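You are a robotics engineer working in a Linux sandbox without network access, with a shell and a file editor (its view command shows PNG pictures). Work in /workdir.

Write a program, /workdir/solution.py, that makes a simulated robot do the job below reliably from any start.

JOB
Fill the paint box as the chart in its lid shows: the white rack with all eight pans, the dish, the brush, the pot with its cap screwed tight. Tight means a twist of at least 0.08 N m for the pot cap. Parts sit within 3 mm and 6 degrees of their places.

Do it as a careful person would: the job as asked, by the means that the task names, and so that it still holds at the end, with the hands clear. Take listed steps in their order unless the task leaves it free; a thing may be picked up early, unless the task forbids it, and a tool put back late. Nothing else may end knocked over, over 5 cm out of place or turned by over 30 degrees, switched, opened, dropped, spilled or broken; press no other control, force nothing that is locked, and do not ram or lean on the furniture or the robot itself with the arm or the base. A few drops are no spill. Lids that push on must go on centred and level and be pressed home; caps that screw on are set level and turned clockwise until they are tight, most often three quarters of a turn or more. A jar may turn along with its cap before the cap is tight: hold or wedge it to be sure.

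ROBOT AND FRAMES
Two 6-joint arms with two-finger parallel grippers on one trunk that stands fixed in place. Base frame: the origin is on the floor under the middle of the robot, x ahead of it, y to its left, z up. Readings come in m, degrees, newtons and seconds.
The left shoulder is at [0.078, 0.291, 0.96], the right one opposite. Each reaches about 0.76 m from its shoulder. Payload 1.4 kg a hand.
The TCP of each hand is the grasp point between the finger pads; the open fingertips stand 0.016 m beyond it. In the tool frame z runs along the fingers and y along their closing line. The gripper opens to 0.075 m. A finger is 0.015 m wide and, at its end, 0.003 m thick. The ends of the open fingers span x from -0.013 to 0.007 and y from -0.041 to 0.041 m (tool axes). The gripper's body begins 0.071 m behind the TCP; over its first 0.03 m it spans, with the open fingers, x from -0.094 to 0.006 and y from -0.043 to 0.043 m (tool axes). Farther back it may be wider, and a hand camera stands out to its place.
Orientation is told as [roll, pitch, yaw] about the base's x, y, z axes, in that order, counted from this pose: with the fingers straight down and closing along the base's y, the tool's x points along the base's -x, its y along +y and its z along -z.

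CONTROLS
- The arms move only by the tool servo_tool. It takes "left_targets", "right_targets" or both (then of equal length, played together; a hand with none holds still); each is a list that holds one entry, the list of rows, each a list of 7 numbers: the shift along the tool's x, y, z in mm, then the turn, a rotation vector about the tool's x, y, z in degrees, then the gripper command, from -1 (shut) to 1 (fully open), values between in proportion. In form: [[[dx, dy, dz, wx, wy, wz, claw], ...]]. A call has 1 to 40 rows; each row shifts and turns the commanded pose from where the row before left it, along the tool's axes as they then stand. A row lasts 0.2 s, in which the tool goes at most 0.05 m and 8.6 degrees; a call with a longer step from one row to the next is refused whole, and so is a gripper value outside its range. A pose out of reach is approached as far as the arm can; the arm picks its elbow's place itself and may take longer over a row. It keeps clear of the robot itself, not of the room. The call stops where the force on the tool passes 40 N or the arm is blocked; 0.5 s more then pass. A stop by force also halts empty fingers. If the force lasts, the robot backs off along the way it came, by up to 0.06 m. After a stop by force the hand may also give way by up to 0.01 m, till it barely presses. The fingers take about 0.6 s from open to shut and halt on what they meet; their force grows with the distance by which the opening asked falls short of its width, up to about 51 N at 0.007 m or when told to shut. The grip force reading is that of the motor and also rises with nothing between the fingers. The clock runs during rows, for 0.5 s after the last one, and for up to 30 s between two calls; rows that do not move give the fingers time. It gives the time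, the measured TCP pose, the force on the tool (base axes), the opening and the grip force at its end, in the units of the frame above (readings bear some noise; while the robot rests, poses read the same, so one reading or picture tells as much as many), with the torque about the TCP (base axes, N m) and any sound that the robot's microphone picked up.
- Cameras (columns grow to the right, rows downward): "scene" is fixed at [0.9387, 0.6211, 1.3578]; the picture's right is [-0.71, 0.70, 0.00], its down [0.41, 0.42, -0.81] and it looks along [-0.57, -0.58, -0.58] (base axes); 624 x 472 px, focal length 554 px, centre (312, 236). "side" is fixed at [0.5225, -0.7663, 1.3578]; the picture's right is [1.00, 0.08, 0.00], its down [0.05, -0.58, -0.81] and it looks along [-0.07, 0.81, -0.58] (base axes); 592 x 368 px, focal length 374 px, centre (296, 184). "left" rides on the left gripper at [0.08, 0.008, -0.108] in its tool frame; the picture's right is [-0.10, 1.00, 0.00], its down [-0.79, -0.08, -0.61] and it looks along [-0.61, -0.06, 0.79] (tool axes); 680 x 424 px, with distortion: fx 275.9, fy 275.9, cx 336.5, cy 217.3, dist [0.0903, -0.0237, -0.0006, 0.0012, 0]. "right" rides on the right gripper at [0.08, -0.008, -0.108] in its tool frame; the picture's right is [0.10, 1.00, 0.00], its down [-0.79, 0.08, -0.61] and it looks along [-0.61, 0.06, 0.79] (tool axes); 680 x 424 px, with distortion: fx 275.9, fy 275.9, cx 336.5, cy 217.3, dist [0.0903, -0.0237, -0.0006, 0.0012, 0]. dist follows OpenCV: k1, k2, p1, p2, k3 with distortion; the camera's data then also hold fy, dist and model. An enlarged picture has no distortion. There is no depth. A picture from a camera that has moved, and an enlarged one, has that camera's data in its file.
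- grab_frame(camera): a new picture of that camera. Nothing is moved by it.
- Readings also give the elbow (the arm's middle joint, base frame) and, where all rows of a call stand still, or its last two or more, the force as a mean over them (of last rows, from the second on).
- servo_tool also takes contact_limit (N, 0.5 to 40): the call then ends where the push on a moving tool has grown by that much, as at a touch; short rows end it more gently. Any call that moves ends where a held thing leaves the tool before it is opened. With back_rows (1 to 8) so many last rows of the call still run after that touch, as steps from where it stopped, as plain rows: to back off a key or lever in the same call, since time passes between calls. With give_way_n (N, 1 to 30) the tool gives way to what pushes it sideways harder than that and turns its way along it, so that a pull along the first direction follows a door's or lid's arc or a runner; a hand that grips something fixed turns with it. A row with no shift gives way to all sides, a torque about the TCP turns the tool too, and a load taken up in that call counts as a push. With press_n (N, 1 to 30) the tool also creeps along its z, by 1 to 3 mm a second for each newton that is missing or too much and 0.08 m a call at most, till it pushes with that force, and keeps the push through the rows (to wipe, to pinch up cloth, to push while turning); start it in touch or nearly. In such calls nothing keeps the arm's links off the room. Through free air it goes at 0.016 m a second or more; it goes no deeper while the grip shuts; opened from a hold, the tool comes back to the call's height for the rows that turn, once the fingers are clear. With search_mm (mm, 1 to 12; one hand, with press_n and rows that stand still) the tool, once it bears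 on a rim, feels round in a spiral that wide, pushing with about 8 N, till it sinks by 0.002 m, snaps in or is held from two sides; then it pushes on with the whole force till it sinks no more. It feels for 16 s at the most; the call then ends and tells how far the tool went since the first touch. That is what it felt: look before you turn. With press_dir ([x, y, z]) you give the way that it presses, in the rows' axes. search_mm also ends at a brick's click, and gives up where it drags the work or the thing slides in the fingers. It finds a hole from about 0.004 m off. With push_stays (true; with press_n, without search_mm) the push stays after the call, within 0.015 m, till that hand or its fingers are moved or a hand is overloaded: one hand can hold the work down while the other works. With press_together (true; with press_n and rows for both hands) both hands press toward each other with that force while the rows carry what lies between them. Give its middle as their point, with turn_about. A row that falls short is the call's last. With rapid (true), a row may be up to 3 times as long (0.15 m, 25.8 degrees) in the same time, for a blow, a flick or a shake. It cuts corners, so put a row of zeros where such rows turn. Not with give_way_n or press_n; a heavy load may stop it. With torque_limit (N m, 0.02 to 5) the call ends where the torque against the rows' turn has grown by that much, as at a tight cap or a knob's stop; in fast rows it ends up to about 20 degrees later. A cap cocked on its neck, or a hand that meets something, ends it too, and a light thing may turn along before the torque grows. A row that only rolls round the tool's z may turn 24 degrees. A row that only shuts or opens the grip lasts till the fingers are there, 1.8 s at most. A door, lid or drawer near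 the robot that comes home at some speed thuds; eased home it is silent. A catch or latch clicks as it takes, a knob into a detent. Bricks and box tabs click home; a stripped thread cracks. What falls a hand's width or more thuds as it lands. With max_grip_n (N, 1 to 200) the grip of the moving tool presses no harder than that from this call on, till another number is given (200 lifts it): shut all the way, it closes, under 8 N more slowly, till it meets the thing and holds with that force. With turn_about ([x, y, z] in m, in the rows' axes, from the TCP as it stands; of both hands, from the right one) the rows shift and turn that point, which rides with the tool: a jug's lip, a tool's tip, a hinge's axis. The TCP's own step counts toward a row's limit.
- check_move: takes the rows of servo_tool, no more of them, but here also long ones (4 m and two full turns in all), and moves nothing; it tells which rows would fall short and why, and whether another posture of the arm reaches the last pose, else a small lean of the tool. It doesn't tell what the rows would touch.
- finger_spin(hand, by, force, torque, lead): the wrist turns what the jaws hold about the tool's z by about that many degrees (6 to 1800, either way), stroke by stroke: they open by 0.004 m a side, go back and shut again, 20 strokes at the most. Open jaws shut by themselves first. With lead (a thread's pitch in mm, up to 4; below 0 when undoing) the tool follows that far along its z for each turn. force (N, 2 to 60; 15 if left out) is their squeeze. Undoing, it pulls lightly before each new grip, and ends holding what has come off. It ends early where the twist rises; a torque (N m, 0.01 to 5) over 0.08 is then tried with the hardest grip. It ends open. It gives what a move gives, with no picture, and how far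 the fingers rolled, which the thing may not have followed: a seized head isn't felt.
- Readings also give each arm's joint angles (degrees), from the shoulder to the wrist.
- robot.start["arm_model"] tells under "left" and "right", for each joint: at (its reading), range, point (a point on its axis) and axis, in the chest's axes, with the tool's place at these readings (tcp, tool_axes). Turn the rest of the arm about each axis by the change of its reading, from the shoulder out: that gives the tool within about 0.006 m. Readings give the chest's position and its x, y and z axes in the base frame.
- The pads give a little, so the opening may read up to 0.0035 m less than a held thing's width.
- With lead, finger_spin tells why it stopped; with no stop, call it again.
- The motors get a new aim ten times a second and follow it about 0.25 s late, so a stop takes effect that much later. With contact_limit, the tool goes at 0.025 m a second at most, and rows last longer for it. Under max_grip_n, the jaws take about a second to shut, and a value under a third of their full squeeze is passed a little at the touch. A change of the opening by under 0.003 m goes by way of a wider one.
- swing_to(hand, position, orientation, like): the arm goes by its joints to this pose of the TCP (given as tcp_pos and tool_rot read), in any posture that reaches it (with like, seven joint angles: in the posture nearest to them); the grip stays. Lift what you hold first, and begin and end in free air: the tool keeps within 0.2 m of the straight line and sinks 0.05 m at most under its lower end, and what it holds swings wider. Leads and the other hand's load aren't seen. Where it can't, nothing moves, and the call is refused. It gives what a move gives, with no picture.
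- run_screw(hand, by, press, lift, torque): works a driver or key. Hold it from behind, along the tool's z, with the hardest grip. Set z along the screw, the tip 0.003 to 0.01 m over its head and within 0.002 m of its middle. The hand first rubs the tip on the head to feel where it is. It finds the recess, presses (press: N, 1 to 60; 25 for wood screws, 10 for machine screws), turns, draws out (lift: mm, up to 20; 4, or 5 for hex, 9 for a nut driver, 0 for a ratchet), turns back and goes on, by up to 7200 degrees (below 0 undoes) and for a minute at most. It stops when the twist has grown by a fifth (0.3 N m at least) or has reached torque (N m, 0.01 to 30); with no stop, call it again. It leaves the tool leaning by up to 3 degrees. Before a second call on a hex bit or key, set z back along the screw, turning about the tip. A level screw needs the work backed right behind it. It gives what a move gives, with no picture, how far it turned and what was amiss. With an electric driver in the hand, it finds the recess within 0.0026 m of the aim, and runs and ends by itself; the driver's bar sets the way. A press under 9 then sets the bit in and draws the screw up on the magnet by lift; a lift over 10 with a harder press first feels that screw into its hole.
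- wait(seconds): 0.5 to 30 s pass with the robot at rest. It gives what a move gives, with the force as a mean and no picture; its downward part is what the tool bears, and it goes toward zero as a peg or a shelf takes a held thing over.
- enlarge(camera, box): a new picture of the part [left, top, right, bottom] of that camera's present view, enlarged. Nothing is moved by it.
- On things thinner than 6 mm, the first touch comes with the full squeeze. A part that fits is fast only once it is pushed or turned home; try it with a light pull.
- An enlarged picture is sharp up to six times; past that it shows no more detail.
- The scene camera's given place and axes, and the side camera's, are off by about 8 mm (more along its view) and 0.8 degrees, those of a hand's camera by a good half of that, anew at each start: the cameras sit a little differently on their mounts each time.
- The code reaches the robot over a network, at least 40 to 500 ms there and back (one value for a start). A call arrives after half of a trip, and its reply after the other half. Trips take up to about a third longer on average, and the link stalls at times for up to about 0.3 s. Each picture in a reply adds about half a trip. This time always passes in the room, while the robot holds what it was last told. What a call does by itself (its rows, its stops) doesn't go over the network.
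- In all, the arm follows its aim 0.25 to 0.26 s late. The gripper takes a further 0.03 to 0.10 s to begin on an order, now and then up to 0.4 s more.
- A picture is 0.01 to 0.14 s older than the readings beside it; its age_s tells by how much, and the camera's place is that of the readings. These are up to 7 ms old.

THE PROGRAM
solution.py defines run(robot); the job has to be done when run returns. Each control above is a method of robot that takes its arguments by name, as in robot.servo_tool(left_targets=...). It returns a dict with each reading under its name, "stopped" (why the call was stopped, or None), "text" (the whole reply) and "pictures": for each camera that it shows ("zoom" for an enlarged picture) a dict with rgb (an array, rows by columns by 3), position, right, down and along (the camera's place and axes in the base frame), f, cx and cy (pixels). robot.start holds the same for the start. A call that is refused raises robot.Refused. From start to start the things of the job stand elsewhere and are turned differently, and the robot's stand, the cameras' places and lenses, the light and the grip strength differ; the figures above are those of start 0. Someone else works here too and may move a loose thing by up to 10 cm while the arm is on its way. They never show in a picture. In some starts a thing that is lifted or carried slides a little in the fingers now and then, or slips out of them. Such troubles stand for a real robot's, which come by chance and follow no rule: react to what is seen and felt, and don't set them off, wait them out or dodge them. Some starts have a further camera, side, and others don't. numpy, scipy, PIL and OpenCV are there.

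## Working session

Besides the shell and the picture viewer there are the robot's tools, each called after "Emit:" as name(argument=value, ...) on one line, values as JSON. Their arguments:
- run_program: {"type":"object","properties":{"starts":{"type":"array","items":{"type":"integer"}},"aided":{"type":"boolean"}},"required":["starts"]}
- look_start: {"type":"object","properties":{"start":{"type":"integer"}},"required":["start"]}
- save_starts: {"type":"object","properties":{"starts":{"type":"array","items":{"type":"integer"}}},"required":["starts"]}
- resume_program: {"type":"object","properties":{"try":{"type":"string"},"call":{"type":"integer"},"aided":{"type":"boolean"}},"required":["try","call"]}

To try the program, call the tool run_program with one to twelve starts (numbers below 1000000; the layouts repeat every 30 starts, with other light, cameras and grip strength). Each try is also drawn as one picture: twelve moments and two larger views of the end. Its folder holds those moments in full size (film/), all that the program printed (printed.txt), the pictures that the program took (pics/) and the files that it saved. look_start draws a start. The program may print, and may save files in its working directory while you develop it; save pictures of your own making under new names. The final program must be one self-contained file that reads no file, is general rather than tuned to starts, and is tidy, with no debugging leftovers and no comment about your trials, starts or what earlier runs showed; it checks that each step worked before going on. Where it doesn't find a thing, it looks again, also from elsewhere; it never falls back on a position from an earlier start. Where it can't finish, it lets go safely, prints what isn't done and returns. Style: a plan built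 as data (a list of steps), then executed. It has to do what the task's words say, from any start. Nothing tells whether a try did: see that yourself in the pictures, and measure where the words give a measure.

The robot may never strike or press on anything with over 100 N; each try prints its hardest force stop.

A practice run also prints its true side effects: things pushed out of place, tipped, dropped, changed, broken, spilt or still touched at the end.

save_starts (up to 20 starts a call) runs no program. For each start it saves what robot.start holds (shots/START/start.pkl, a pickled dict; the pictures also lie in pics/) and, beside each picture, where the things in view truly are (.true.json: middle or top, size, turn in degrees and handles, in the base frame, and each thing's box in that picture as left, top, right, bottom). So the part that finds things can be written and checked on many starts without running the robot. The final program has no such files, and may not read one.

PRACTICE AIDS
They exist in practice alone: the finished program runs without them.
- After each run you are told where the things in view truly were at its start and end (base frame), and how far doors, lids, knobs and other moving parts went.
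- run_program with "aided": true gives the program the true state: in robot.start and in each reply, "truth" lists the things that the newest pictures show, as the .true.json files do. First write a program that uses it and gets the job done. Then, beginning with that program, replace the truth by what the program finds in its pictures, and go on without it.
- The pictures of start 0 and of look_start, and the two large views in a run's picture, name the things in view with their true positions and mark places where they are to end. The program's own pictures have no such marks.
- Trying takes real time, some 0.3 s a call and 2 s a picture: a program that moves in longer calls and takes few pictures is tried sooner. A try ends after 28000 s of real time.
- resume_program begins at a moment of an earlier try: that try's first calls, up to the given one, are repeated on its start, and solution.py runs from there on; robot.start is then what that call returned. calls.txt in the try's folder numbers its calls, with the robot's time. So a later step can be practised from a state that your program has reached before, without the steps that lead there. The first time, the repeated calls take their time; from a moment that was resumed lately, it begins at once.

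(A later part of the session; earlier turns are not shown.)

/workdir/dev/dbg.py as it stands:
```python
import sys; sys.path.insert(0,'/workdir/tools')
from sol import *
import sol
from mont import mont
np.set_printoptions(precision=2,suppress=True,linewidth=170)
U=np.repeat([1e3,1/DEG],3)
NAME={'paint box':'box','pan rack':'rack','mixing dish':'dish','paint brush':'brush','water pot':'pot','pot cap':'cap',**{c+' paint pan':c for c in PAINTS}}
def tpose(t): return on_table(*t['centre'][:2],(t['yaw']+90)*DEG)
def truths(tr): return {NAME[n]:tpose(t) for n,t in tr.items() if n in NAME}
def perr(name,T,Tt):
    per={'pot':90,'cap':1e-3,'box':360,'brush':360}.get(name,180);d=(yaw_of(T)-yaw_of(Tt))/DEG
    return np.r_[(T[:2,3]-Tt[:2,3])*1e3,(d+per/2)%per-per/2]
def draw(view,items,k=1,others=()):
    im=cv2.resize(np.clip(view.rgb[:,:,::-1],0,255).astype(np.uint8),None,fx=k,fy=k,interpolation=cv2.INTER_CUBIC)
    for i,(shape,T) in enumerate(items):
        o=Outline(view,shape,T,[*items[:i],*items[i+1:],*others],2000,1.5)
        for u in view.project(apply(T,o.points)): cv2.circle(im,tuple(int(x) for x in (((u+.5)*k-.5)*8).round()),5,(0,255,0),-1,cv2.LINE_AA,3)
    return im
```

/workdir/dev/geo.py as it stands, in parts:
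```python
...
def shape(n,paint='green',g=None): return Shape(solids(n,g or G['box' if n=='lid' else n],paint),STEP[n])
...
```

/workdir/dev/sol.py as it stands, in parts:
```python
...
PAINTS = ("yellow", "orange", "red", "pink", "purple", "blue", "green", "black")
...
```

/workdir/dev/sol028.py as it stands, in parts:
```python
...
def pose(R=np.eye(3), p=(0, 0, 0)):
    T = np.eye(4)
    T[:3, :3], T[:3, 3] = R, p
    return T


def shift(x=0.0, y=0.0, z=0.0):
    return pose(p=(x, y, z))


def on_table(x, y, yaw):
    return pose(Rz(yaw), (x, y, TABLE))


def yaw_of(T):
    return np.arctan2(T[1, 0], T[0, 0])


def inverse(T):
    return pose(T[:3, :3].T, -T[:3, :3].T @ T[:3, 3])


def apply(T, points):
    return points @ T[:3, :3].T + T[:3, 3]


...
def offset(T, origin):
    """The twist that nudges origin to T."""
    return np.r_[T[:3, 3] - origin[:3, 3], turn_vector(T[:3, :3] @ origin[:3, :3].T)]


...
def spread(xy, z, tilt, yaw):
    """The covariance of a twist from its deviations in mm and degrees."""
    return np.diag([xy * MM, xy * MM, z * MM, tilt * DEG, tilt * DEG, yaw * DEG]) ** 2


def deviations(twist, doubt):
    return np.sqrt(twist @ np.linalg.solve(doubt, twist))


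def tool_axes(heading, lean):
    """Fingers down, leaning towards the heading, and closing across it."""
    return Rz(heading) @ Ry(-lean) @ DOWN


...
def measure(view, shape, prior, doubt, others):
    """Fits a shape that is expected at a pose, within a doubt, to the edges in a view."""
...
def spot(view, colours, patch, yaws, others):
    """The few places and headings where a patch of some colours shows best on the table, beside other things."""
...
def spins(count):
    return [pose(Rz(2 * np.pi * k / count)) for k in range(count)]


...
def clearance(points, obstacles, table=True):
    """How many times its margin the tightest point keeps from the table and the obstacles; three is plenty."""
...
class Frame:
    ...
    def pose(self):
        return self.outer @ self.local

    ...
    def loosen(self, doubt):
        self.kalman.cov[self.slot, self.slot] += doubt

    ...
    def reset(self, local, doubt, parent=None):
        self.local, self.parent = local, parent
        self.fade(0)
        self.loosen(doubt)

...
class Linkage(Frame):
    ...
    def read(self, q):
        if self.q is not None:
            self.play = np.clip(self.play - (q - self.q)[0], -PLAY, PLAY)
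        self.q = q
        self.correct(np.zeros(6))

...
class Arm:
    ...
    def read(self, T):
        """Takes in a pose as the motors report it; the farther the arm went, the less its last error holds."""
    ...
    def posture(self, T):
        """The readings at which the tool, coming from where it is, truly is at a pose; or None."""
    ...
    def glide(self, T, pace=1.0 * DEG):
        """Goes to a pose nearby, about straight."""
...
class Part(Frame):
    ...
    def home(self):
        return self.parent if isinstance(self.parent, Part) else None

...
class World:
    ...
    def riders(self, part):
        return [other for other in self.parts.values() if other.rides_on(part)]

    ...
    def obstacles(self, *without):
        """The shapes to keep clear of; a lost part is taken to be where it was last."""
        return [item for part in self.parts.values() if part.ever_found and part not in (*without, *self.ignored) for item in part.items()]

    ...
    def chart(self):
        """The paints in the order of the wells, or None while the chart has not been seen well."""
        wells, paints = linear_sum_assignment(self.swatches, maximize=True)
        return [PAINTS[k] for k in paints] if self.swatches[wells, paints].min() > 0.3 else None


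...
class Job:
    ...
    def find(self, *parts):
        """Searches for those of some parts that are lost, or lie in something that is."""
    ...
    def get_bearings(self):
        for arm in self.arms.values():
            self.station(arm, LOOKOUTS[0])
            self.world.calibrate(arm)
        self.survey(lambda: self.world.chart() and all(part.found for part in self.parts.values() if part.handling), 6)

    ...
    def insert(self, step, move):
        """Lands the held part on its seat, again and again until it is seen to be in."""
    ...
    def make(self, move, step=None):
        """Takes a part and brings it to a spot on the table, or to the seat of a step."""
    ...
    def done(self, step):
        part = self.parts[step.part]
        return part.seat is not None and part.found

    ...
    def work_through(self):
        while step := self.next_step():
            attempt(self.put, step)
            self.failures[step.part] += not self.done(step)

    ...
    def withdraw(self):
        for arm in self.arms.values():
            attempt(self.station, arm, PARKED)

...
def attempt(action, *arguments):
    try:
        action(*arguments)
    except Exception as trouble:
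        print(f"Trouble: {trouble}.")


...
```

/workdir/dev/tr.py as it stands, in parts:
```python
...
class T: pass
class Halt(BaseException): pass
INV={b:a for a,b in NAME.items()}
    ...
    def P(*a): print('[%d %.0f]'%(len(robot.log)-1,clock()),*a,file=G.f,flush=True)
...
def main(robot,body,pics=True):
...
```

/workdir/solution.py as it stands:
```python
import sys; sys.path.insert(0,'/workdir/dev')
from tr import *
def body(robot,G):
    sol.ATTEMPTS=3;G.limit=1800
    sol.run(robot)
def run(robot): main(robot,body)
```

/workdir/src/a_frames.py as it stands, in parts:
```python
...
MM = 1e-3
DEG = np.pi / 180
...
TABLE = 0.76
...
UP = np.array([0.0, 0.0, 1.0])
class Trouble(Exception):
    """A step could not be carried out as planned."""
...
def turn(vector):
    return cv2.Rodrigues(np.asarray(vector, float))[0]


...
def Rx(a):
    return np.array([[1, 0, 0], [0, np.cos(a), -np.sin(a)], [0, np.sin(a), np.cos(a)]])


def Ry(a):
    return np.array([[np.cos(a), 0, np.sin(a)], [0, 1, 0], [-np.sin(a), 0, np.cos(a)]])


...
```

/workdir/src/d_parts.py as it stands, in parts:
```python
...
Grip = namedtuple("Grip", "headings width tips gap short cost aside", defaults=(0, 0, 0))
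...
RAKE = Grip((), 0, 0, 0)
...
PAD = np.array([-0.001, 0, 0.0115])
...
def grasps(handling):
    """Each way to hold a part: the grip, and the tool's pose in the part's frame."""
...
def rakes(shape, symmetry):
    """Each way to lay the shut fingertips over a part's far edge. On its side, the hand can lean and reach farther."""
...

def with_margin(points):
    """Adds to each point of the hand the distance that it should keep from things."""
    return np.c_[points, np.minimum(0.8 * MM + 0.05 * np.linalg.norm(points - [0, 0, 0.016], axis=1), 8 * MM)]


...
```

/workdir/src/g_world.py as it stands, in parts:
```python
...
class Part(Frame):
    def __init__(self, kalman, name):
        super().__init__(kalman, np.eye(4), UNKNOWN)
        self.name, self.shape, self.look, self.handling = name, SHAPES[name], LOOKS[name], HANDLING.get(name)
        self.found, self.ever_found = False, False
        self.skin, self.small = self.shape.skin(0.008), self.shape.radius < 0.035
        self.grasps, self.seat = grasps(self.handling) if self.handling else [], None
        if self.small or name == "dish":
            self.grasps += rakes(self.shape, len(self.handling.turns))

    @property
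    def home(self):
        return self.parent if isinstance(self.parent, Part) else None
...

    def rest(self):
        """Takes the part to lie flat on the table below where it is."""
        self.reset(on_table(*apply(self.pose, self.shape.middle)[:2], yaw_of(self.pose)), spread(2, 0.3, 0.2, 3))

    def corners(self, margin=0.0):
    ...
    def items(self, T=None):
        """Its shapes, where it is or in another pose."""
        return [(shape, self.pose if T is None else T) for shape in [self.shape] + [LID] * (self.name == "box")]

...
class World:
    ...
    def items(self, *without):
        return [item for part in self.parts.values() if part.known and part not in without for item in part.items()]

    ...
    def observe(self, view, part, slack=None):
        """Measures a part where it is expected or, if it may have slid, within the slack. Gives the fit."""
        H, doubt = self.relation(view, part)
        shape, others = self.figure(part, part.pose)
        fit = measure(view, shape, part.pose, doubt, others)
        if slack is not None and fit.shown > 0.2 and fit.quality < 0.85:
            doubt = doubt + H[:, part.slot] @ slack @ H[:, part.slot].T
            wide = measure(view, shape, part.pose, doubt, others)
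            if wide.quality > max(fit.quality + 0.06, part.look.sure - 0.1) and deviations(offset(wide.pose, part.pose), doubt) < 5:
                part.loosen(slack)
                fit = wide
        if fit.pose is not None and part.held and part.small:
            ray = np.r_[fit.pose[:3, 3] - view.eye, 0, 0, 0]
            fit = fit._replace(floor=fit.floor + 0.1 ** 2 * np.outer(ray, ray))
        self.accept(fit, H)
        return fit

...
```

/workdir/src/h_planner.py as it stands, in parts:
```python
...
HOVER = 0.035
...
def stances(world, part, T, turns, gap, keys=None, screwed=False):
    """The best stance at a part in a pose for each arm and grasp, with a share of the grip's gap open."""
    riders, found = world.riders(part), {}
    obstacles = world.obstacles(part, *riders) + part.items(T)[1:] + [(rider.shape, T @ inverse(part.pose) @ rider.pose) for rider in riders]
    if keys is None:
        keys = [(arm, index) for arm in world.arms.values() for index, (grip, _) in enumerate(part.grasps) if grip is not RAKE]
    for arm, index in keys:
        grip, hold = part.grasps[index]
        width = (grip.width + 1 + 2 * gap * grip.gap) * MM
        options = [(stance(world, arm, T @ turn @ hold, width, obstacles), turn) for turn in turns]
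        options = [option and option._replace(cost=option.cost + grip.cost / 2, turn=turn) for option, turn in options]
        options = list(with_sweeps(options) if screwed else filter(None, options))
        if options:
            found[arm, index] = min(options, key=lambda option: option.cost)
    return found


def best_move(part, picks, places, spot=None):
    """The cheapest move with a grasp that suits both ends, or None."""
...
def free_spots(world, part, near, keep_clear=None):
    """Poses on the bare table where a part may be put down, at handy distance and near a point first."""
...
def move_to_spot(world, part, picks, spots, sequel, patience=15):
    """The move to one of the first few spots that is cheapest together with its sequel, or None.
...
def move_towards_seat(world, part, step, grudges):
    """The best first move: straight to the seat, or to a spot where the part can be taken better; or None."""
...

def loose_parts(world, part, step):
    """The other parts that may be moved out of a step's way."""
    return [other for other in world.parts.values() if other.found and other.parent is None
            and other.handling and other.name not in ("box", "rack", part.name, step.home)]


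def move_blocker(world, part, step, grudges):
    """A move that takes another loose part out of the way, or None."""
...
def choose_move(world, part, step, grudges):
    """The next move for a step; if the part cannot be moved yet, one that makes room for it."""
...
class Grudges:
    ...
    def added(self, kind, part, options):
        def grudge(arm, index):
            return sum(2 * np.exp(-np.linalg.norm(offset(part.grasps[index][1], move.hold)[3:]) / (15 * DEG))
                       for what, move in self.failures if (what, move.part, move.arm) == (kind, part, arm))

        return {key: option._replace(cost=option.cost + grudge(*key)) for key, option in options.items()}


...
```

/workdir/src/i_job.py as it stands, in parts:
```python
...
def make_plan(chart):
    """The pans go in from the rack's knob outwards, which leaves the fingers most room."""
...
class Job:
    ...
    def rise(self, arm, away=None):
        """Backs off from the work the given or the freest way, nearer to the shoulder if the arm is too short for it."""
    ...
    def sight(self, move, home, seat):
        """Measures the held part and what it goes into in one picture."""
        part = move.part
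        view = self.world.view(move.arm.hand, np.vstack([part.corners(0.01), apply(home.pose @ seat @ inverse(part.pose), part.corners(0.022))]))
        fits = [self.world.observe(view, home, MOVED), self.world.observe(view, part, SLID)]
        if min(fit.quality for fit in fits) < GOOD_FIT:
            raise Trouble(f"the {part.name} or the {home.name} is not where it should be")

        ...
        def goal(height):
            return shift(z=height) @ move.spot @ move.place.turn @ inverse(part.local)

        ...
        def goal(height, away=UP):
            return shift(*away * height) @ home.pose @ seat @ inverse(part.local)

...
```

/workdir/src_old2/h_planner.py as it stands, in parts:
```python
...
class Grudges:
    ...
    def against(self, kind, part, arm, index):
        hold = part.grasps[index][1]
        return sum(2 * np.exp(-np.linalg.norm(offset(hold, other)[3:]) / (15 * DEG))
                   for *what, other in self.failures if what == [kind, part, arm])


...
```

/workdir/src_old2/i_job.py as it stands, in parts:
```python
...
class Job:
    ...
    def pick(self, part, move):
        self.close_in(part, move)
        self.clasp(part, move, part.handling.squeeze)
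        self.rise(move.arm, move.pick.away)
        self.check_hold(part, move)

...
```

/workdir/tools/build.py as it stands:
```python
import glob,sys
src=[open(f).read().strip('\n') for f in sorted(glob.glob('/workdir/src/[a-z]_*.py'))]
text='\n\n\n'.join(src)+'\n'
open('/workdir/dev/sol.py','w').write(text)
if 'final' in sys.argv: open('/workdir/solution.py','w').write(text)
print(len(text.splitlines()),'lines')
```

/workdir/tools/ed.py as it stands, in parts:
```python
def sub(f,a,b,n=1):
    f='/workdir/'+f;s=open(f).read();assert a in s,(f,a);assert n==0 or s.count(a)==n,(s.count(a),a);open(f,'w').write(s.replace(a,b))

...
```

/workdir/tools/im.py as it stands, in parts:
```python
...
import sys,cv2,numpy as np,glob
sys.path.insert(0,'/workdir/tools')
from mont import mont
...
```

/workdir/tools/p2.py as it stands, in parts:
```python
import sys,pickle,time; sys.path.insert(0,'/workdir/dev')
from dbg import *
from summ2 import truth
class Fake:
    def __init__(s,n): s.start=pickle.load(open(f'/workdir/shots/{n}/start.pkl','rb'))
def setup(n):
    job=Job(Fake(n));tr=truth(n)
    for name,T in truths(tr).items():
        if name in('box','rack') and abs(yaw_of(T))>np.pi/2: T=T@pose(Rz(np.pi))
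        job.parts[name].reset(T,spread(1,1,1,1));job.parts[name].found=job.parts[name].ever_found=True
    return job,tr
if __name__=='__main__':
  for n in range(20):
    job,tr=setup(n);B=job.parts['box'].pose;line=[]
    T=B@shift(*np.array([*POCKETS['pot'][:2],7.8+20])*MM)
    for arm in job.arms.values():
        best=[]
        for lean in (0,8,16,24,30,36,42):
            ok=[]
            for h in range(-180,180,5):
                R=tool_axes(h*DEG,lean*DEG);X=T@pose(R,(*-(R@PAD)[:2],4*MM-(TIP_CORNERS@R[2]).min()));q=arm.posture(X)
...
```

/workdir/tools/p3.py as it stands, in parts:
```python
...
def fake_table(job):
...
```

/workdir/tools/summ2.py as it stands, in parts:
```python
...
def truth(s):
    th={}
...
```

```bash
cd /workdir && cat tools/ed.py && cat > /tmp/e1.py <<'E'
import sys; sys.path.insert(0,'/workdir/tools')
from ed import *
# stricter wide fit
sub('src/g_world.py','''            wide = measure(view, shape, part.pose, doubt, others)
            if wide.quality > max(fit.quality + 0.06, part.look.sure - 0.1) and deviations(offset(wide.pose, part.pose), doubt) < 5:
                part.loosen(slack)
                fit = wide
''','''            wide = measure(view, shape, part.pose, doubt, others)
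            if wide.shown > 0.2 and deviations(jump := offset(wide.pose, part.pose), doubt) < 5 and (
                    wide.quality > max(fit.quality + 0.06 + 0.5 * np.hypot(*jump[3:5]), part.look.sure - 0.1)):
                part.loosen(slack)
                fit = wide
''')
sub('src/g_world.py','''"""Measures a part where it is expected or, if it may have slid, within the slack. Gives the fit."""''',
'''"""Measures a part where it is expected, or within the slack if it fits clearly better there, the more so if tilted."""''')
# resting on any face
sub('src/g_world.py','''    def rest(self):
        """Takes the part to lie flat on the table below where it is."""
        self.reset(on_table(*apply(self.pose, self.shape.middle)[:2], yaw_of(self.pose)), spread(2, 0.3, 0.2, 3))
''','''    def lying(self, R):
        """The pose with given axes in which it touches the ground, with its middle over the origin."""
        corners = np.array(list(itertools.product(*zip(self.shape.low * [1, 1, 0], self.shape.high))))
        return pose(R, (*-R[:2] @ self.shape.middle, -(corners @ R[2]).min()))

    def rest(self):
        """Takes the part to lie on the table below where it is, on the face that is turned down most."""
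        R = self.pose[:3, :3]
        upward = max(np.vstack([R.T, -R.T]), key=lambda axis: axis[2])
        level = Rotation.align_vectors([UP], [upward])[0].as_matrix()
        self.reset(on_table(*apply(self.pose, self.shape.middle)[:2], 0) @ self.lying(level @ R), spread(2, 0.3, 0.2, 3))
''')
sub('src/g_world.py','''            self.grasps += rakes(self.shape, len(self.handling.turns))
''','''            self.grasps += rakes(self.shape, len(self.handling.turns))
        if self.small and len(self.look.faces) > 1:
            self.grasps += tumbles(self.shape)
''')
sub('src/d_parts.py','''def with_margin(points):''','''def tumbles(shape):
    """Each way to pinch a part at its middle, from whatever side, so as to turn it over."""
    return [(Grip((), (shape.high - shape.low)[across] / MM, 0, 5), pose(tool_axes(heading, lean), shape.middle) @ shift(*-PAD) @ shift(z=-0.002))
            for heading, across in ((0, 1), (np.pi / 2, 0)) for lean in np.arange(0, 360, 10) * DEG]


def with_margin(points):''')
sub('src/h_planner.py','''for index, (grip, _) in enumerate(part.grasps) if grip is not RAKE]
    for arm, index in keys:
        grip, hold = part.grasps[index]
''','''for index, (grip, _) in enumerate(part.grasps) if grip.headings]
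    for arm, index in keys:
        grip, hold = part.grasps[index][0], inverse(part.local) if part.held else part.grasps[index][1]
''')
sub('src/h_planner.py','''def loose_parts(world, part, step):''','''def move_upright(world, part, grudges):
    """For a part that has fallen over: a move that lets it drop onto a better face, or lays it handier for that; or None."""
    if part.pose[2, 2] > 0.6:
        return None
    keys = [(arm, index) for arm in world.arms.values() for index, (grip, _) in enumerate(part.grasps) if grip is not RAKE and not grip.headings]
    picks, places = stances(world, part, part.pose, part.handling.turns, 1, keys), list(itertools.islice(free_spots(world, part, part.pose[:3, 3]), 80))
    tips = [Rx(TIPPED), Ry(TIPPED)] if part.pose[2, 2] > -0.6 else [Rx(np.pi / 2 + TIPPED)]

    def move_to(faces, picks, count, sequel=None):
        for face in [each for R in faces for each in (R, R.T)]:
            handy = {key: pick for key, pick in grudges.added("pick", part, picks).items() if -0.55 < max(
                min((pose(face) @ turn @ part.grasps[key[1]][1])[2, 2] for turn in part.handling.turns), -1) * -1 - 1.2}
            if handy and (move := move_to_spot(world, part, handy, [T @ part.lying(face) for T in places[:count]], sequel, 5)):
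                return move
        return None

    return move_to(tips, picks, 80) or move_to([part.pose[:3, :3]], picks, 80, lambda T: move_to(tips, stances(world, part, T, part.handling.turns, 1, keys), 10))


def loose_parts(world, part, step):''')
E
python -c "import scipy;print(scipy.__version__)"; sed -n 1,40p tools/p3.py; ls runs/*/job*.pkl runs/*/case*.pkl 2>/dev/null | head -30
```

```text
def sub(f,a,b,n=1):
    f='/workdir/'+f;s=open(f).read();assert a in s,(f,a);assert n==0 or s.count(a)==n,(s.count(a),a);open(f,'w').write(s.replace(a,b))

def between(f,a,b,new):
    s=open(f).read();i=s.index(a);j=s.index(b,i);open(f,'w').write(s[:i]+new+s[j:])
1.16.1
import sys,pickle,time; sys.path.insert(0,'/workdir/dev')
from p2 import *
def lean(m): return np.arccos(-m.hold[2,2])/DEG*np.sign(LEANS[m.grasp%len(LEANS)]+1e-6)
def fake_table(job):
    w=job.world;bx=job.parts['box'].pose[0,3]
    for p in job.parts.values():
        if p.found: w.table.bears(p)
    w.table.covered[:]=(TABLE_CELLS[...,0]>bx+.04)&(np.abs(TABLE_CELLS[...,1]-job.parts['box'].pose[1,3])>.21)
def simulate(job,only=None):
    w=job.world;w.table.grazed_by=lambda p:False;line='';fake_table(job);job.plan=make_plan(PAINTS);worst=0
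    while step:=job.next_step():
        part,home=job.parts[step.part],job.parts[step.home]
        if part.found and (only is None or step.part in only):
            try:
                for k in range(6):
                    m=choose_move(w,part,step,job.grudges)
                    line+=' %s:%s%.0f/%.0f%s(%.0f)'%(m.part.name[:3],m.arm.hand[0],m.grip.width,lean(m),'s%.0f'%(m.place.sweep/DEG) if m.place.sweep else '',m.cost)
                    if m.spot is None: break
                    line+='@%.2f,%.2f'%tuple(m.spot[:2,3])+(str((offset(m.spot,m.part.pose)/UNITS)[[0,1,5]].round()) if m.part.name=='box' else '');m.part.reset(m.spot,spread(1,1,1,1))
            except Trouble as t:
                line+=' **%s**'%t;job.failures[step.part]+=2;continue
        part.reset(step.seat,spread(1,1,1,1),home);part.found=part.ever_found=True;part.seat=step.seat
    return line
if __name__=='__main__':
  for n in map(int,sys.argv[1:]) if len(sys.argv)>1 else range(20):
    job,tr=setup(n);t0=time.time();print(n,simulate(job),'%.0fs'%(time.time()-t0),flush=True)
runs/018_start0/job639.pkl
runs/018_start16/job305.pkl
runs/019_start33/job353.pkl
runs/019_start36/job209.pkl
runs/019_start42/job242.pkl
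runs/022_start63/case0287.pkl
runs/022_start63/case0290.pkl
runs/022_start63/case0292.pkl
runs/022_start63/case0331.pkl
runs/022_start63/case0333.pkl
runs/022_start63/case0335.pkl
runs/022_start63/case0685.pkl
runs/022_start63/case0687.pkl
runs/022_start63/case0689.pkl
runs/022_start63/case0718.pkl
runs/022_start63/case0720.pkl
runs/022_start63/case0722.pkl
runs/022_start64/case0113.pkl
runs/022_start64/case0115.pkl
runs/022_start64/case0117.pkl
runs/022_start64/case0146.pkl
runs/022_start64/case0148.pkl
runs/022_start64/case0150.pkl
runs/022_start64/case0386.pkl
runs/022_start64/case0388.pkl
runs/022_start64/case0390.pkl
runs/022_start64/case0417.pkl
runs/022_start64/case0419.pkl
runs/022_start64/case0421.pkl
runs/022_start64/case0503.pkl
```

```bash
cd /workdir && python - <<'E'
s=open('/tmp/e1.py').read()
i=s.index("sub('src/h_planner.py','''def loose_parts");s=s[:i]
a=s.index("        R = self.pose[:3, :3]\n        upward");b=s.index("''')",a)
s=s[:a]+'''        self.reset(on_table(*apply(self.pose, self.shape.middle)[:2], 0) @ self.lying(levelled(self.pose[:3, :3])), spread(2, 0.3, 0.2, 3))
'''+s[b:]
s+='''
sub('src/a_frames.py',"""def inverse(T):""",\'\'\'def levelled(R):
    """Axes turned by as little as makes one of them upright."""
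    upward = max(np.vstack([R.T, -R.T]), key=lambda axis: axis[2])
    return Rotation.align_vectors([UP], [upward])[0].as_matrix() @ R


def inverse(T):\'\'\')
sub('src/h_planner.py',"def loose_parts(world, part, step):",\'\'\'def move_upright(world, part, grudges):
    """For a part that has fallen over: a move that tips it onto a better face, or lays it handier for that; or None."""
    now, turns = levelled(part.pose[:3, :3]), part.handling.turns
    if now[2, 2] > 0.5:
        return None
    tipped = Rx(110 * DEG) if now[2, 2] < -0.5 else Ry(30 * DEG) if abs(now[2, 0]) > 0.5 else Rx(30 * DEG)
    places = [T @ spin for T in itertools.islice(free_spots(world, part, part.pose[:3, 3]), 120) for spin in spins(2)]

    def picks(T, axes):
        keys = [(arm, index) for arm in world.arms.values() for index, (grip, hold) in enumerate(part.grasps)
                if grip is not RAKE and not grip.headings and any(points_down(pose(axes) @ turn @ hold) for turn in turns)]
        return grudges.added("pick", part, stances(world, part, T, turns, 1, keys))

    def move_to(axes, sequel=None):
        return move_to_spot(world, part, picks(part.pose, axes), [T @ part.lying(axes) for T in places], sequel, 5)

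    def tipping(T):
        options = picks(T, tipped)
        return best_move(part, options, options)

    return move_to(tipped) or move_to(now, tipping)


def points_down(T):
    """Whether a tool's lean leaves its camera and its body above the fingertips."""
    return T[2, 2] < -0.7 and -0.7 < T[2, 0] < 0.55


def loose_parts(world, part, step):\'\'\')
sub('src/h_planner.py',"move = move_towards_seat(world, part, step, grudges) or move_blocker(world, part, step, grudges)",
    "move = move_towards_seat(world, part, step, grudges) or move_upright(world, part, grudges) or move_blocker(world, part, step, grudges)")
sub('src/i_job.py',\'\'\'    # ---- taking and letting go
\'\'\',\'\'\'    def holding(self, move, T):
        """The tool's pose that brings the held part to a pose, however it sits in the fingers, if the hand has room there."""
        part, arm = move.part, move.arm
        q = arm.posture(T @ inverse(part.local))
        if q is not None:
            body = arm.body(q, arm.width)
            if clearance(body[body[:, 3] > 3 * MM], self.world.obstacles(part, *self.world.riders(part))) < -0.5:
                raise Trouble(f"the {part.name} sits askew in the fingers")
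        return T @ inverse(part.local)

    # ---- taking and letting go
\'\'\')
sub('src/i_job.py',"return shift(z=height) @ move.spot @ move.place.turn @ inverse(part.local)","return self.holding(move, shift(z=height) @ move.spot @ move.place.turn)")
sub('src/i_job.py',"if abs(part.pose[2, 3] - TABLE) > 6 * MM:","if abs(part.pose[2, 3] - move.spot[2, 3]) > 6 * MM:")
sub('src/i_job.py',"return shift(*away * height) @ home.pose @ seat @ inverse(part.local)","return self.holding(move, shift(*away * height) @ home.pose @ seat)")
sub('src/i_job.py',\'\'\'            if part.against(home, seat)[0][2] > step.rim + 3 * MM:
                if attempt:
                    arm.glide(goal(HOVER, move.place.away))
\'\'\',\'\'\'            off = part.against(home, seat)[0]
            if off[2] > step.rim + 3 * MM or np.abs(off[3:]).max() > 10 * DEG:
                if attempt:
                    self.rise(arm, move.place.away)
                    self.sight(move, home, seat)
                    arm.glide(goal(HOVER, move.place.away))
\'\'\')
'''
open('/tmp/e1.py','w').write(s)
E
python /tmp/e1.py && python tools/build.py && cat dev/p2.py | head -30 && cat > tools/p5.py <<'E'
"""offline: righting plans for fallen pans/pot"""
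import sys,time; sys.path.insert(0,'/workdir/tools')
from p3 import *
rng=np.random.default_rng(int(sys.argv[1]))
def ln(T): return np.arcsin(-T[2,0])/DEG
for n in map(int,sys.argv[2:]):
  for face in (Rx(np.pi/2),Ry(np.pi/2),Rx(np.pi)):
    job,tr=setup(n);w=job.world;w.table.grazed_by=lambda p:False;fake_table(job);plan=make_plan(PAINTS)
    name=rng.choice(list(PAINTS)+['pot']);part=job.parts[name];step=[s for s in plan if s.part==name][0]
    if not part.found: continue
    part.reset(on_table(*part.pose[:2,3],rng.uniform(0,6.3))@part.lying(face),spread(1,1,1,1));t0=time.time();line='%d %s %s %s:'%(n,name,face[2].round(),part.pose[:2,3].round(2))
    try:
        for k in range(7):
            m=choose_move(w,part,step,job.grudges)
            line+=' %s:%s%.0f/%.0f'%(m.part.name[:3],m.arm.hand[0],m.grip.width,ln(m.part.pose@m.pick.turn@m.hold))
            if m.spot is None: line+=' SEAT';break
            line+='>%.0f@%.2f,%.2f(%.0f)'%(ln(m.spot@m.place.turn@m.hold),*m.spot[:2,3],m.cost);m.part.reset(m.spot,spread(1,1,1,1));m.part.rest()
    except Trouble as t: line+=' **%s**'%t
    print(line,'%.0fs'%(time.time()-t0),flush=True)
E
export OMP_NUM_THREADS=1; (python tools/p5.py 1 2 3 4 5 & python tools/p5.py 2 6 7 8 0; wait)
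```

```text
2297 lines
6 black [0. 1. 0.] [0.38 0.2 ]: bla:l30/-20>40@0.39,0.18(5) bla:l19/36 SEAT 2s
2 purple [0. 1. 0.] [0.4  0.05]: pur:l30/-20>40@0.42,0.03(5) pur:l30/8 SEAT 2s
2 purple [-1.  0.  0.] [0.39 0.03]: pur:l19/-40 SEAT 1s
6 red [-1.  0.  0.] [0.44 0.18]: red:l19/-20>40@0.42,0.15(5) red:l30/8 SEAT 2s
2 black [ 0.  0. -1.] [0.42 0.09]: bla:l30/40>-30@0.41,0.10(7) bla:l30/-20>40@0.42,0.12(5) bla:l30/8 SEAT 3s
6 purple [ 0.  0. -1.] [0.31 0.18]: pur:l30/-30>40@0.40,0.15(6) pur:l30/-20>40@0.40,0.15(5) pur:l30/16 SEAT 3s
7 yellow [0. 1. 0.] [0.58 0.22]: yel:l30/30>-30@0.49,0.24(5) yel:l19/30 SEAT 1s
7 pot [-1.  0.  0.] [ 0.47 -0.05]: pot:r40/10>10@0.47,-0.10(9) pot:r40/-36 SEAT 4s
3 pot [0. 1. 0.] [ 0.62 -0.33]: pot:r40/-30>-30@0.43,-0.25(11) pot:r40/-36 SEAT 6s
3 red [-1.  0.  0.] [0.44 0.3 ]: red:l19/30>-30@0.44,0.30(4) red:l19/16 SEAT 2s
7 orange [ 0.  0. -1.] [0.5 0.1]: ora:l30/40>-30@0.48,0.11(7) ora:l30/-20>40@0.46,0.15(5) ora:l19/30 SEAT 2s
3 black [ 0.  0. -1.] [0.45 0.17]: bla:l30/40>-30@0.43,0.16(9) bla:l30/-20>40@0.42,0.15(5) bla:l19/24 SEAT 3s
8 orange [0. 1. 0.] [0.35 0.33]: ora:l30/-30>30@0.42,0.33(4) ora:l19/8 SEAT 3s
8 blue [-1.  0.  0.] [0.42 0.37]: blu:l19/-20>40@0.42,0.39(5) blu:l19/8 SEAT 1s
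4 yellow [0. 1. 0.] [0.38 0.39]: yel:l30/40>-20@0.42,0.36(5) yel:l19/8 SEAT 2s
8 green [ 0.  0. -1.] [0.44 0.12]: gre:l30/40>-30@0.39,0.10(7) gre:l30/-20>40@0.42,0.12(5) gre:l30/0 SEAT 2s
4 yellow [-1.  0.  0.] [0.38 0.39]: yel:l19/30>-30@0.42,0.39(5) yel:l19/8 SEAT 2s
0 pink [0. 1. 0.] [ 0.43 -0.11]: pin:l30/-20>40@0.42,-0.09(7) pin:l30/24 SEAT 1s
4 black [ 0.  0. -1.] [0.34 0.09]: bla:l30/-30>40@0.35,0.09(7) bla:l30/-20>40@0.36,0.09(5) bla:l19/8 SEAT 3s
0 orange [-1.  0.  0.] [ 0.43 -0.  ]: ora:r19/10>10@0.42,-0.01(9) ora:l19/30>-30@0.42,-0.00(5) ora:l19/16 SEAT 2s
0 blue [ 0.  0. -1.] [0.5  0.26]: blu:l30/40>-30@0.41,0.23(6) blu:l30/-20>40@0.42,0.24(5) blu:l19/16 SEAT 1s
5 red [0. 1. 0.] [0.55 0.26]: red:l30/10>10@0.48,0.19(8) red:l30/-20>40@0.48,0.18(5) red:l19/30 SEAT 2s
5 orange [-1.  0.  0.] [0.49 0.09]: ora:l19/30>-30@0.45,0.00(10) ora:l19/24 SEAT 1s
5 purple [ 0.  0. -1.] [ 0.5  -0.04]: pur:r30/40>-30@0.46,-0.02(7) pur:r30/30>-30@0.48,-0.03(7) pur:r19/16>16@0.45,-0.00(13) pur:l19/36 SEAT 3scat: dev/p2.py: No such file or directory
```

```bash
cd /workdir && cat > tools/wrap_topple.py <<'E'
import sys; sys.path.insert(0,'/workdir/dev')
from tr import *
def body(robot,G):
    sol.ATTEMPTS=3;G.limit=1500
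    job=Job(robot);job.get_bearings();w=job.world;job.plan=G.plan=make_plan(w.chart())
    def topple(name,axes):
        part=job.parts[name];turns=part.handling.turns
        for _ in range(2):
            job.find(part)
            places=[T@s for T in itertools.islice(free_spots(w,part,part.pose[:3,3]),120) for s in spins(2)]
            keys=[(arm,i) for arm in w.arms.values() for i,(g,h) in enumerate(part.grasps) if g is not RAKE and not g.headings and any(points_down(pose(axes)@t@h) for t in turns)]
            m=move_to_spot(w,part,stances(w,part,part.pose,turns,1,keys),[T@part.lying(axes) for T in places],None,5)
            if not m: G.P('TROUBLE no topple',name);return
            before=levelled(part.pose[:3,:3])[2].copy();job.make(m);t=robot.truth[INV[name]];G.P('DROP toppled',name,t['centre'],t['tilt'],part.found,part.pose[2,:3].round(1))
            if np.abs(before-part.pose[2,:3]).max()>.5: return
    pans=sorted(PAINTS,key=lambda p:abs(job.parts[p].pose[0,3]-.43))[:3]
    for name,axes in ((pans[0],Rx(60*DEG)),(pans[0],Rx(150*DEG)),(pans[1],Ry(70*DEG)),(pans[2],Rx(60*DEG)),('pot',Rx(70*DEG))):
        sol.attempt(topple,name,axes)
    job.plan=G.plan=[s for s in job.plan if s.part in pans+['pot']]
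    for n in pans+['pot']: job.parts[n].found=False;job.parts[n].reset(on_table(*(job.parts[n].pose[:2,3]+.015),0),spread(2,1,1,3))
    job.work_through();job.withdraw();print([(s.part,job.done(s)) for s in job.plan])
def run(robot): main(robot,body)
E
cp tools/wrap_topple.py solution.py
```

```text
(no output)
```

Emit:
run_program(starts=[152,154,157,158], aided=true)

```text
start 152: the program ran to its end; ended at 1362 s after 655 calls; force stops 0; side effects: none; picture: runs/029_start152/film.png
truly, at the start (base frame, m): paint box middle [0.441, -0.133, 0.773], turned -87.0 degrees; pan rack middle [0.506, 0.195, 0.774], turned -93.0 degrees; yellow paint pan middle [0.305, 0.052, 0.768], turned 84.0 degrees; orange paint pan middle [0.468, 0.048, 0.768], turned 37.0 degrees; red paint pan middle [0.403, 0.181, 0.768], turned 14.0 degrees; pink paint pan middle [0.311, -0.082, 0.768], turned -121.0 degrees; purple paint pan middle [0.397, 0.041, 0.768], turned -71.0 degrees; blue paint pan middle [0.348, 0.236, 0.768], turned -56.0 degrees; green paint pan middle [0.363, 0.109, 0.768], turned 168.0 degrees; black paint pan middle [0.419, 0.088, 0.768], turned 127.0 degrees; mixing dish middle [0.62, -0.341, 0.768], turned -60.0 degrees; water pot middle [0.473, -0.363, 0.774], turned 79.0 degrees; paint brush middle [0.382, -0.4, 0.766], turned -94.0 degrees; pot cap middle [0.471, -0.44, 0.766], turned -14.0 degrees; paint box lid middle [0.553, -0.128, 0.836], turned to 110.0 degrees (shut 0.0, open 110.0); gold star middle [0.39, -0.54, 0.782], turned -91.0 degrees
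truly, at the end (base frame, m): paint box middle [0.441, -0.133, 0.773], turned -87.0 degrees; pan rack middle [0.514, 0.194, 0.774], turned -90.0 degrees; yellow paint pan middle [0.305, 0.052, 0.768], turned 84.0 degrees; orange paint pan middle [0.468, 0.048, 0.768], turned 37.0 degrees; red paint pan middle [0.514, 0.24, 0.772], turned 90.0 degrees; pink paint pan middle [0.311, -0.082, 0.768], turned -121.0 degrees; purple paint pan middle [0.393, 0.052, 0.769], turned 44.0 degrees; blue paint pan middle [0.348, 0.236, 0.768], turned -56.0 degrees; green paint pan middle [0.365, 0.11, 0.768], turned 159.0 degrees; black paint pan middle [0.514, 0.097, 0.772], turned 91.0 degrees; mixing dish middle [0.62, -0.341, 0.768], turned -60.0 degrees; water pot middle [0.351, 0.018, 0.774], turned -2.0 degrees; paint brush middle [0.382, -0.4, 0.766], turned -94.0 degrees; pot cap middle [0.471, -0.44, 0.766], turned -14.0 degrees; gold star middle [0.39, -0.54, 0.782], turned -91.0 degrees; cross beam middle [0.36, -0.685, 0.765], turned -86.0 degrees
truly, parts that move: paint box lid turns from 0 (shut) to 110 (open) degrees: 110 at the start, 110 to 110 on the way, 110 at the end
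[('purple', False), ('red', np.True_), ('black', np.True_), ('pot', False)]

start 154: the program ran to its end; ended at 657 s after 330 calls; force stops 0; side effects: none; picture: runs/029_start154/film.png
truly, at the start (base frame, m): paint box middle [0.459, 0.016, 0.773], turned -90.0 degrees; pan rack middle [0.49, 0.302, 0.774], turned -89.0 degrees; yellow paint pan middle [0.371, 0.387, 0.768], turned 148.0 degrees; orange paint pan middle [0.324, 0.26, 0.768], turned 34.0 degrees; red paint pan middle [0.548, 0.419, 0.768], turned 0.0 degrees; pink paint pan middle [0.392, 0.191, 0.768], turned -62.0 degrees; purple paint pan middle [0.318, 0.369, 0.768], turned 27.0 degrees; blue paint pan middle [0.378, 0.323, 0.768], turned 21.0 degrees; green paint pan middle [0.385, 0.255, 0.768], turned -31.0 degrees; black paint pan middle [0.337, 0.087, 0.768], turned 15.0 degrees; mixing dish middle [0.463, -0.225, 0.768], turned 74.0 degrees; water pot middle [0.341, -0.003, 0.774], turned 76.0 degrees; paint brush middle [0.339, -0.191, 0.766], turned -96.0 degrees; pot cap middle [0.573, -0.218, 0.766], turned -65.0 degrees; paint box lid middle [0.572, 0.017, 0.836], turned to 110.0 degrees (shut 0.0, open 110.0); folded glasses middle [0.578, 0.22, 0.781], turned -86.0 degrees
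truly, at the end (base frame, m): paint box middle [0.459, 0.016, 0.773], turned -90.0 degrees; pan rack middle [0.49, 0.303, 0.774], turned -89.0 degrees; yellow paint pan middle [0.371, 0.387, 0.768], turned 148.0 degrees; orange paint pan middle [0.324, 0.26, 0.768], turned 34.0 degrees; red paint pan middle [0.548, 0.419, 0.768], turned 0.0 degrees; pink paint pan middle [0.489, 0.323, 0.772], turned 91.0 degrees; purple paint pan middle [0.318, 0.369, 0.768], turned 27.0 degrees; blue paint pan middle [0.491, 0.257, 0.772], turned -89.0 degrees; green paint pan middle [0.491, 0.231, 0.772], turned 91.0 degrees; black paint pan middle [0.334, 0.089, 0.768], turned 10.0 degrees; mixing dish middle [0.463, -0.225, 0.768], turned 74.0 degrees; water pot middle [0.438, 0.101, 0.782], turned -180.0 degrees; paint brush middle [0.339, -0.191, 0.766], turned -96.0 degrees; pot cap middle [0.573, -0.218, 0.766], turned -65.0 degrees; gold star middle [0.39, -0.39, 0.782], turned -91.0 degrees; cross beam middle [0.36, -0.535, 0.765], turned -86.0 degrees
truly, parts that move: paint box lid turns from 0 (shut) to 110 (open) degrees: 110 at the start, 110 to 110 on the way, 110 at the end
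[('pink', np.True_), ('blue', np.True_), ('green', np.True_), ('pot', np.True_)]

start 157: the program ran to its end; ended at 892 s after 405 calls; force stops 0; side effects: none; picture: runs/029_start157/film.png
truly, at the start (base frame, m): paint box middle [0.624, -0.055, 0.773], turned -95.0 degrees; pan rack middle [0.64, 0.25, 0.774], turned -86.0 degrees; yellow paint pan middle [0.57, 0.216, 0.768], turned 28.0 degrees; orange paint pan middle [0.499, 0.096, 0.768], turned 63.0 degrees; red paint pan middle [0.552, 0.348, 0.768], turned -2.0 degrees; pink paint pan middle [0.485, 0.033, 0.768], turned 166.0 degrees; purple paint pan middle [0.524, 0.265, 0.768], turned -26.0 degrees; blue paint pan middle [0.475, 0.207, 0.768], turned -122.0 degrees; green paint pan middle [0.699, 0.292, 0.768], turned 123.0 degrees; black paint pan middle [0.572, 0.154, 0.768], turned 164.0 degrees; mixing dish middle [0.6, -0.27, 0.768], turned 74.0 degrees; water pot middle [0.487, -0.048, 0.774], turned -161.0 degrees; paint brush middle [0.513, -0.218, 0.766], turned -89.0 degrees; pot cap middle [0.463, -0.139, 0.766], turned -11.0 degrees; gold star middle [0.54, -0.44, 0.782], turned -91.0 degrees
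truly, at the end (base frame, m): paint box middle [0.623, -0.055, 0.773], turned -95.0 degrees; pan rack middle [0.493, 0.126, 0.774], turned -89.0 degrees; yellow paint pan middle [0.57, 0.216, 0.768], turned 28.0 degrees; orange paint pan middle [0.493, 0.198, 0.772], turned 91.0 degrees; red paint pan middle [0.552, 0.348, 0.768], turned -2.0 degrees; pink paint pan middle [0.493, 0.146, 0.772], turned 91.0 degrees; purple paint pan middle [0.524, 0.265, 0.768], turned -26.0 degrees; blue paint pan middle [0.494, 0.08, 0.772], turned -89.0 degrees; green paint pan middle [0.699, 0.292, 0.768], turned 123.0 degrees; black paint pan middle [0.572, 0.154, 0.768], turned 164.0 degrees; mixing dish middle [0.6, -0.27, 0.768], turned 74.0 degrees; water pot middle [0.535, -0.032, 0.774], turned -100.0 degrees; paint brush middle [0.513, -0.218, 0.766], turned -89.0 degrees; pot cap middle [0.463, -0.139, 0.766], turned -11.0 degrees; gold star middle [0.54, -0.44, 0.782], turned -91.0 degrees; cross beam middle [0.51, -0.585, 0.765], turned -86.0 degrees
truly, parts that move: paint box lid turns from 0 (shut) to 110 (open) degrees: 110 at the start, 110 to 110 on the way, 110 at the end
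[('pink', np.True_), ('blue', np.True_), ('orange', np.True_), ('pot', False)]

start 158: the program ran to its end; ended at 753 s after 358 calls; force stops 0; side effects: none; picture: runs/029_start158/film.png
truly, at the start (base frame, m): paint box middle [0.535, -0.05, 0.773], turned -82.0 degrees; pan rack middle [0.511, 0.367, 0.774], turned 90.0 degrees; yellow paint pan middle [0.392, 0.147, 0.768], turned -3.0 degrees; orange paint pan middle [0.35, 0.335, 0.768], turned 162.0 degrees; red paint pan middle [0.429, 0.267, 0.768], turned -117.0 degrees; pink paint pan middle [0.505, 0.196, 0.768], turned 105.0 degrees; purple paint pan middle [0.437, 0.186, 0.768], turned 42.0 degrees; blue paint pan middle [0.428, 0.377, 0.768], turned 79.0 degrees; green paint pan middle [0.445, 0.122, 0.768], turned 76.0 degrees; black paint pan middle [0.396, 0.018, 0.768], turned 101.0 degrees; mixing dish middle [0.668, -0.284, 0.768], turned 94.0 degrees; water pot middle [0.391, -0.058, 0.774], turned -95.0 degrees; paint brush middle [0.465, -0.292, 0.766], turned -57.0 degrees; pot cap middle [0.36, -0.334, 0.766], turned -159.0 degrees; paint box lid middle [0.647, -0.035, 0.836], turned to 110.0 degrees (shut 0.0, open 110.0); gold star middle [0.44, -0.44, 0.782], turned -91.0 degrees
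truly, at the end (base frame, m): paint box middle [0.535, -0.05, 0.773], turned -82.0 degrees; pan rack middle [0.518, 0.369, 0.774], turned 93.0 degrees; yellow paint pan middle [0.392, 0.147, 0.768], turned -3.0 degrees; orange paint pan middle [0.35, 0.335, 0.768], turned 162.0 degrees; red paint pan middle [0.515, 0.415, 0.772], turned 93.0 degrees; pink paint pan middle [0.505, 0.196, 0.768], turned 105.0 degrees; purple paint pan middle [0.401, 0.179, 0.769], turned 76.0 degrees; blue paint pan middle [0.52, 0.323, 0.772], turned 93.0 degrees; green paint pan middle [0.445, 0.122, 0.768], turned 76.0 degrees; black paint pan middle [0.396, 0.018, 0.768], turned 101.0 degrees; mixing dish middle [0.668, -0.284, 0.768], turned 94.0 degrees; water pot middle [0.436, -0.021, 0.774], turned 27.0 degrees; paint brush middle [0.465, -0.292, 0.766], turned -57.0 degrees; pot cap middle [0.36, -0.334, 0.766], turned -159.0 degrees; gold star middle [0.44, -0.44, 0.782], turned -91.0 degrees; cross beam middle [0.41, -0.585, 0.765], turned -86.0 degrees
truly, parts that move: paint box lid turns from 0 (shut) to 110 (open) degrees: 110 at the start, 110 to 110 on the way, 110 at the end
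[('purple', False), ('red', np.True_), ('blue', np.True_), ('pot', False)]
```

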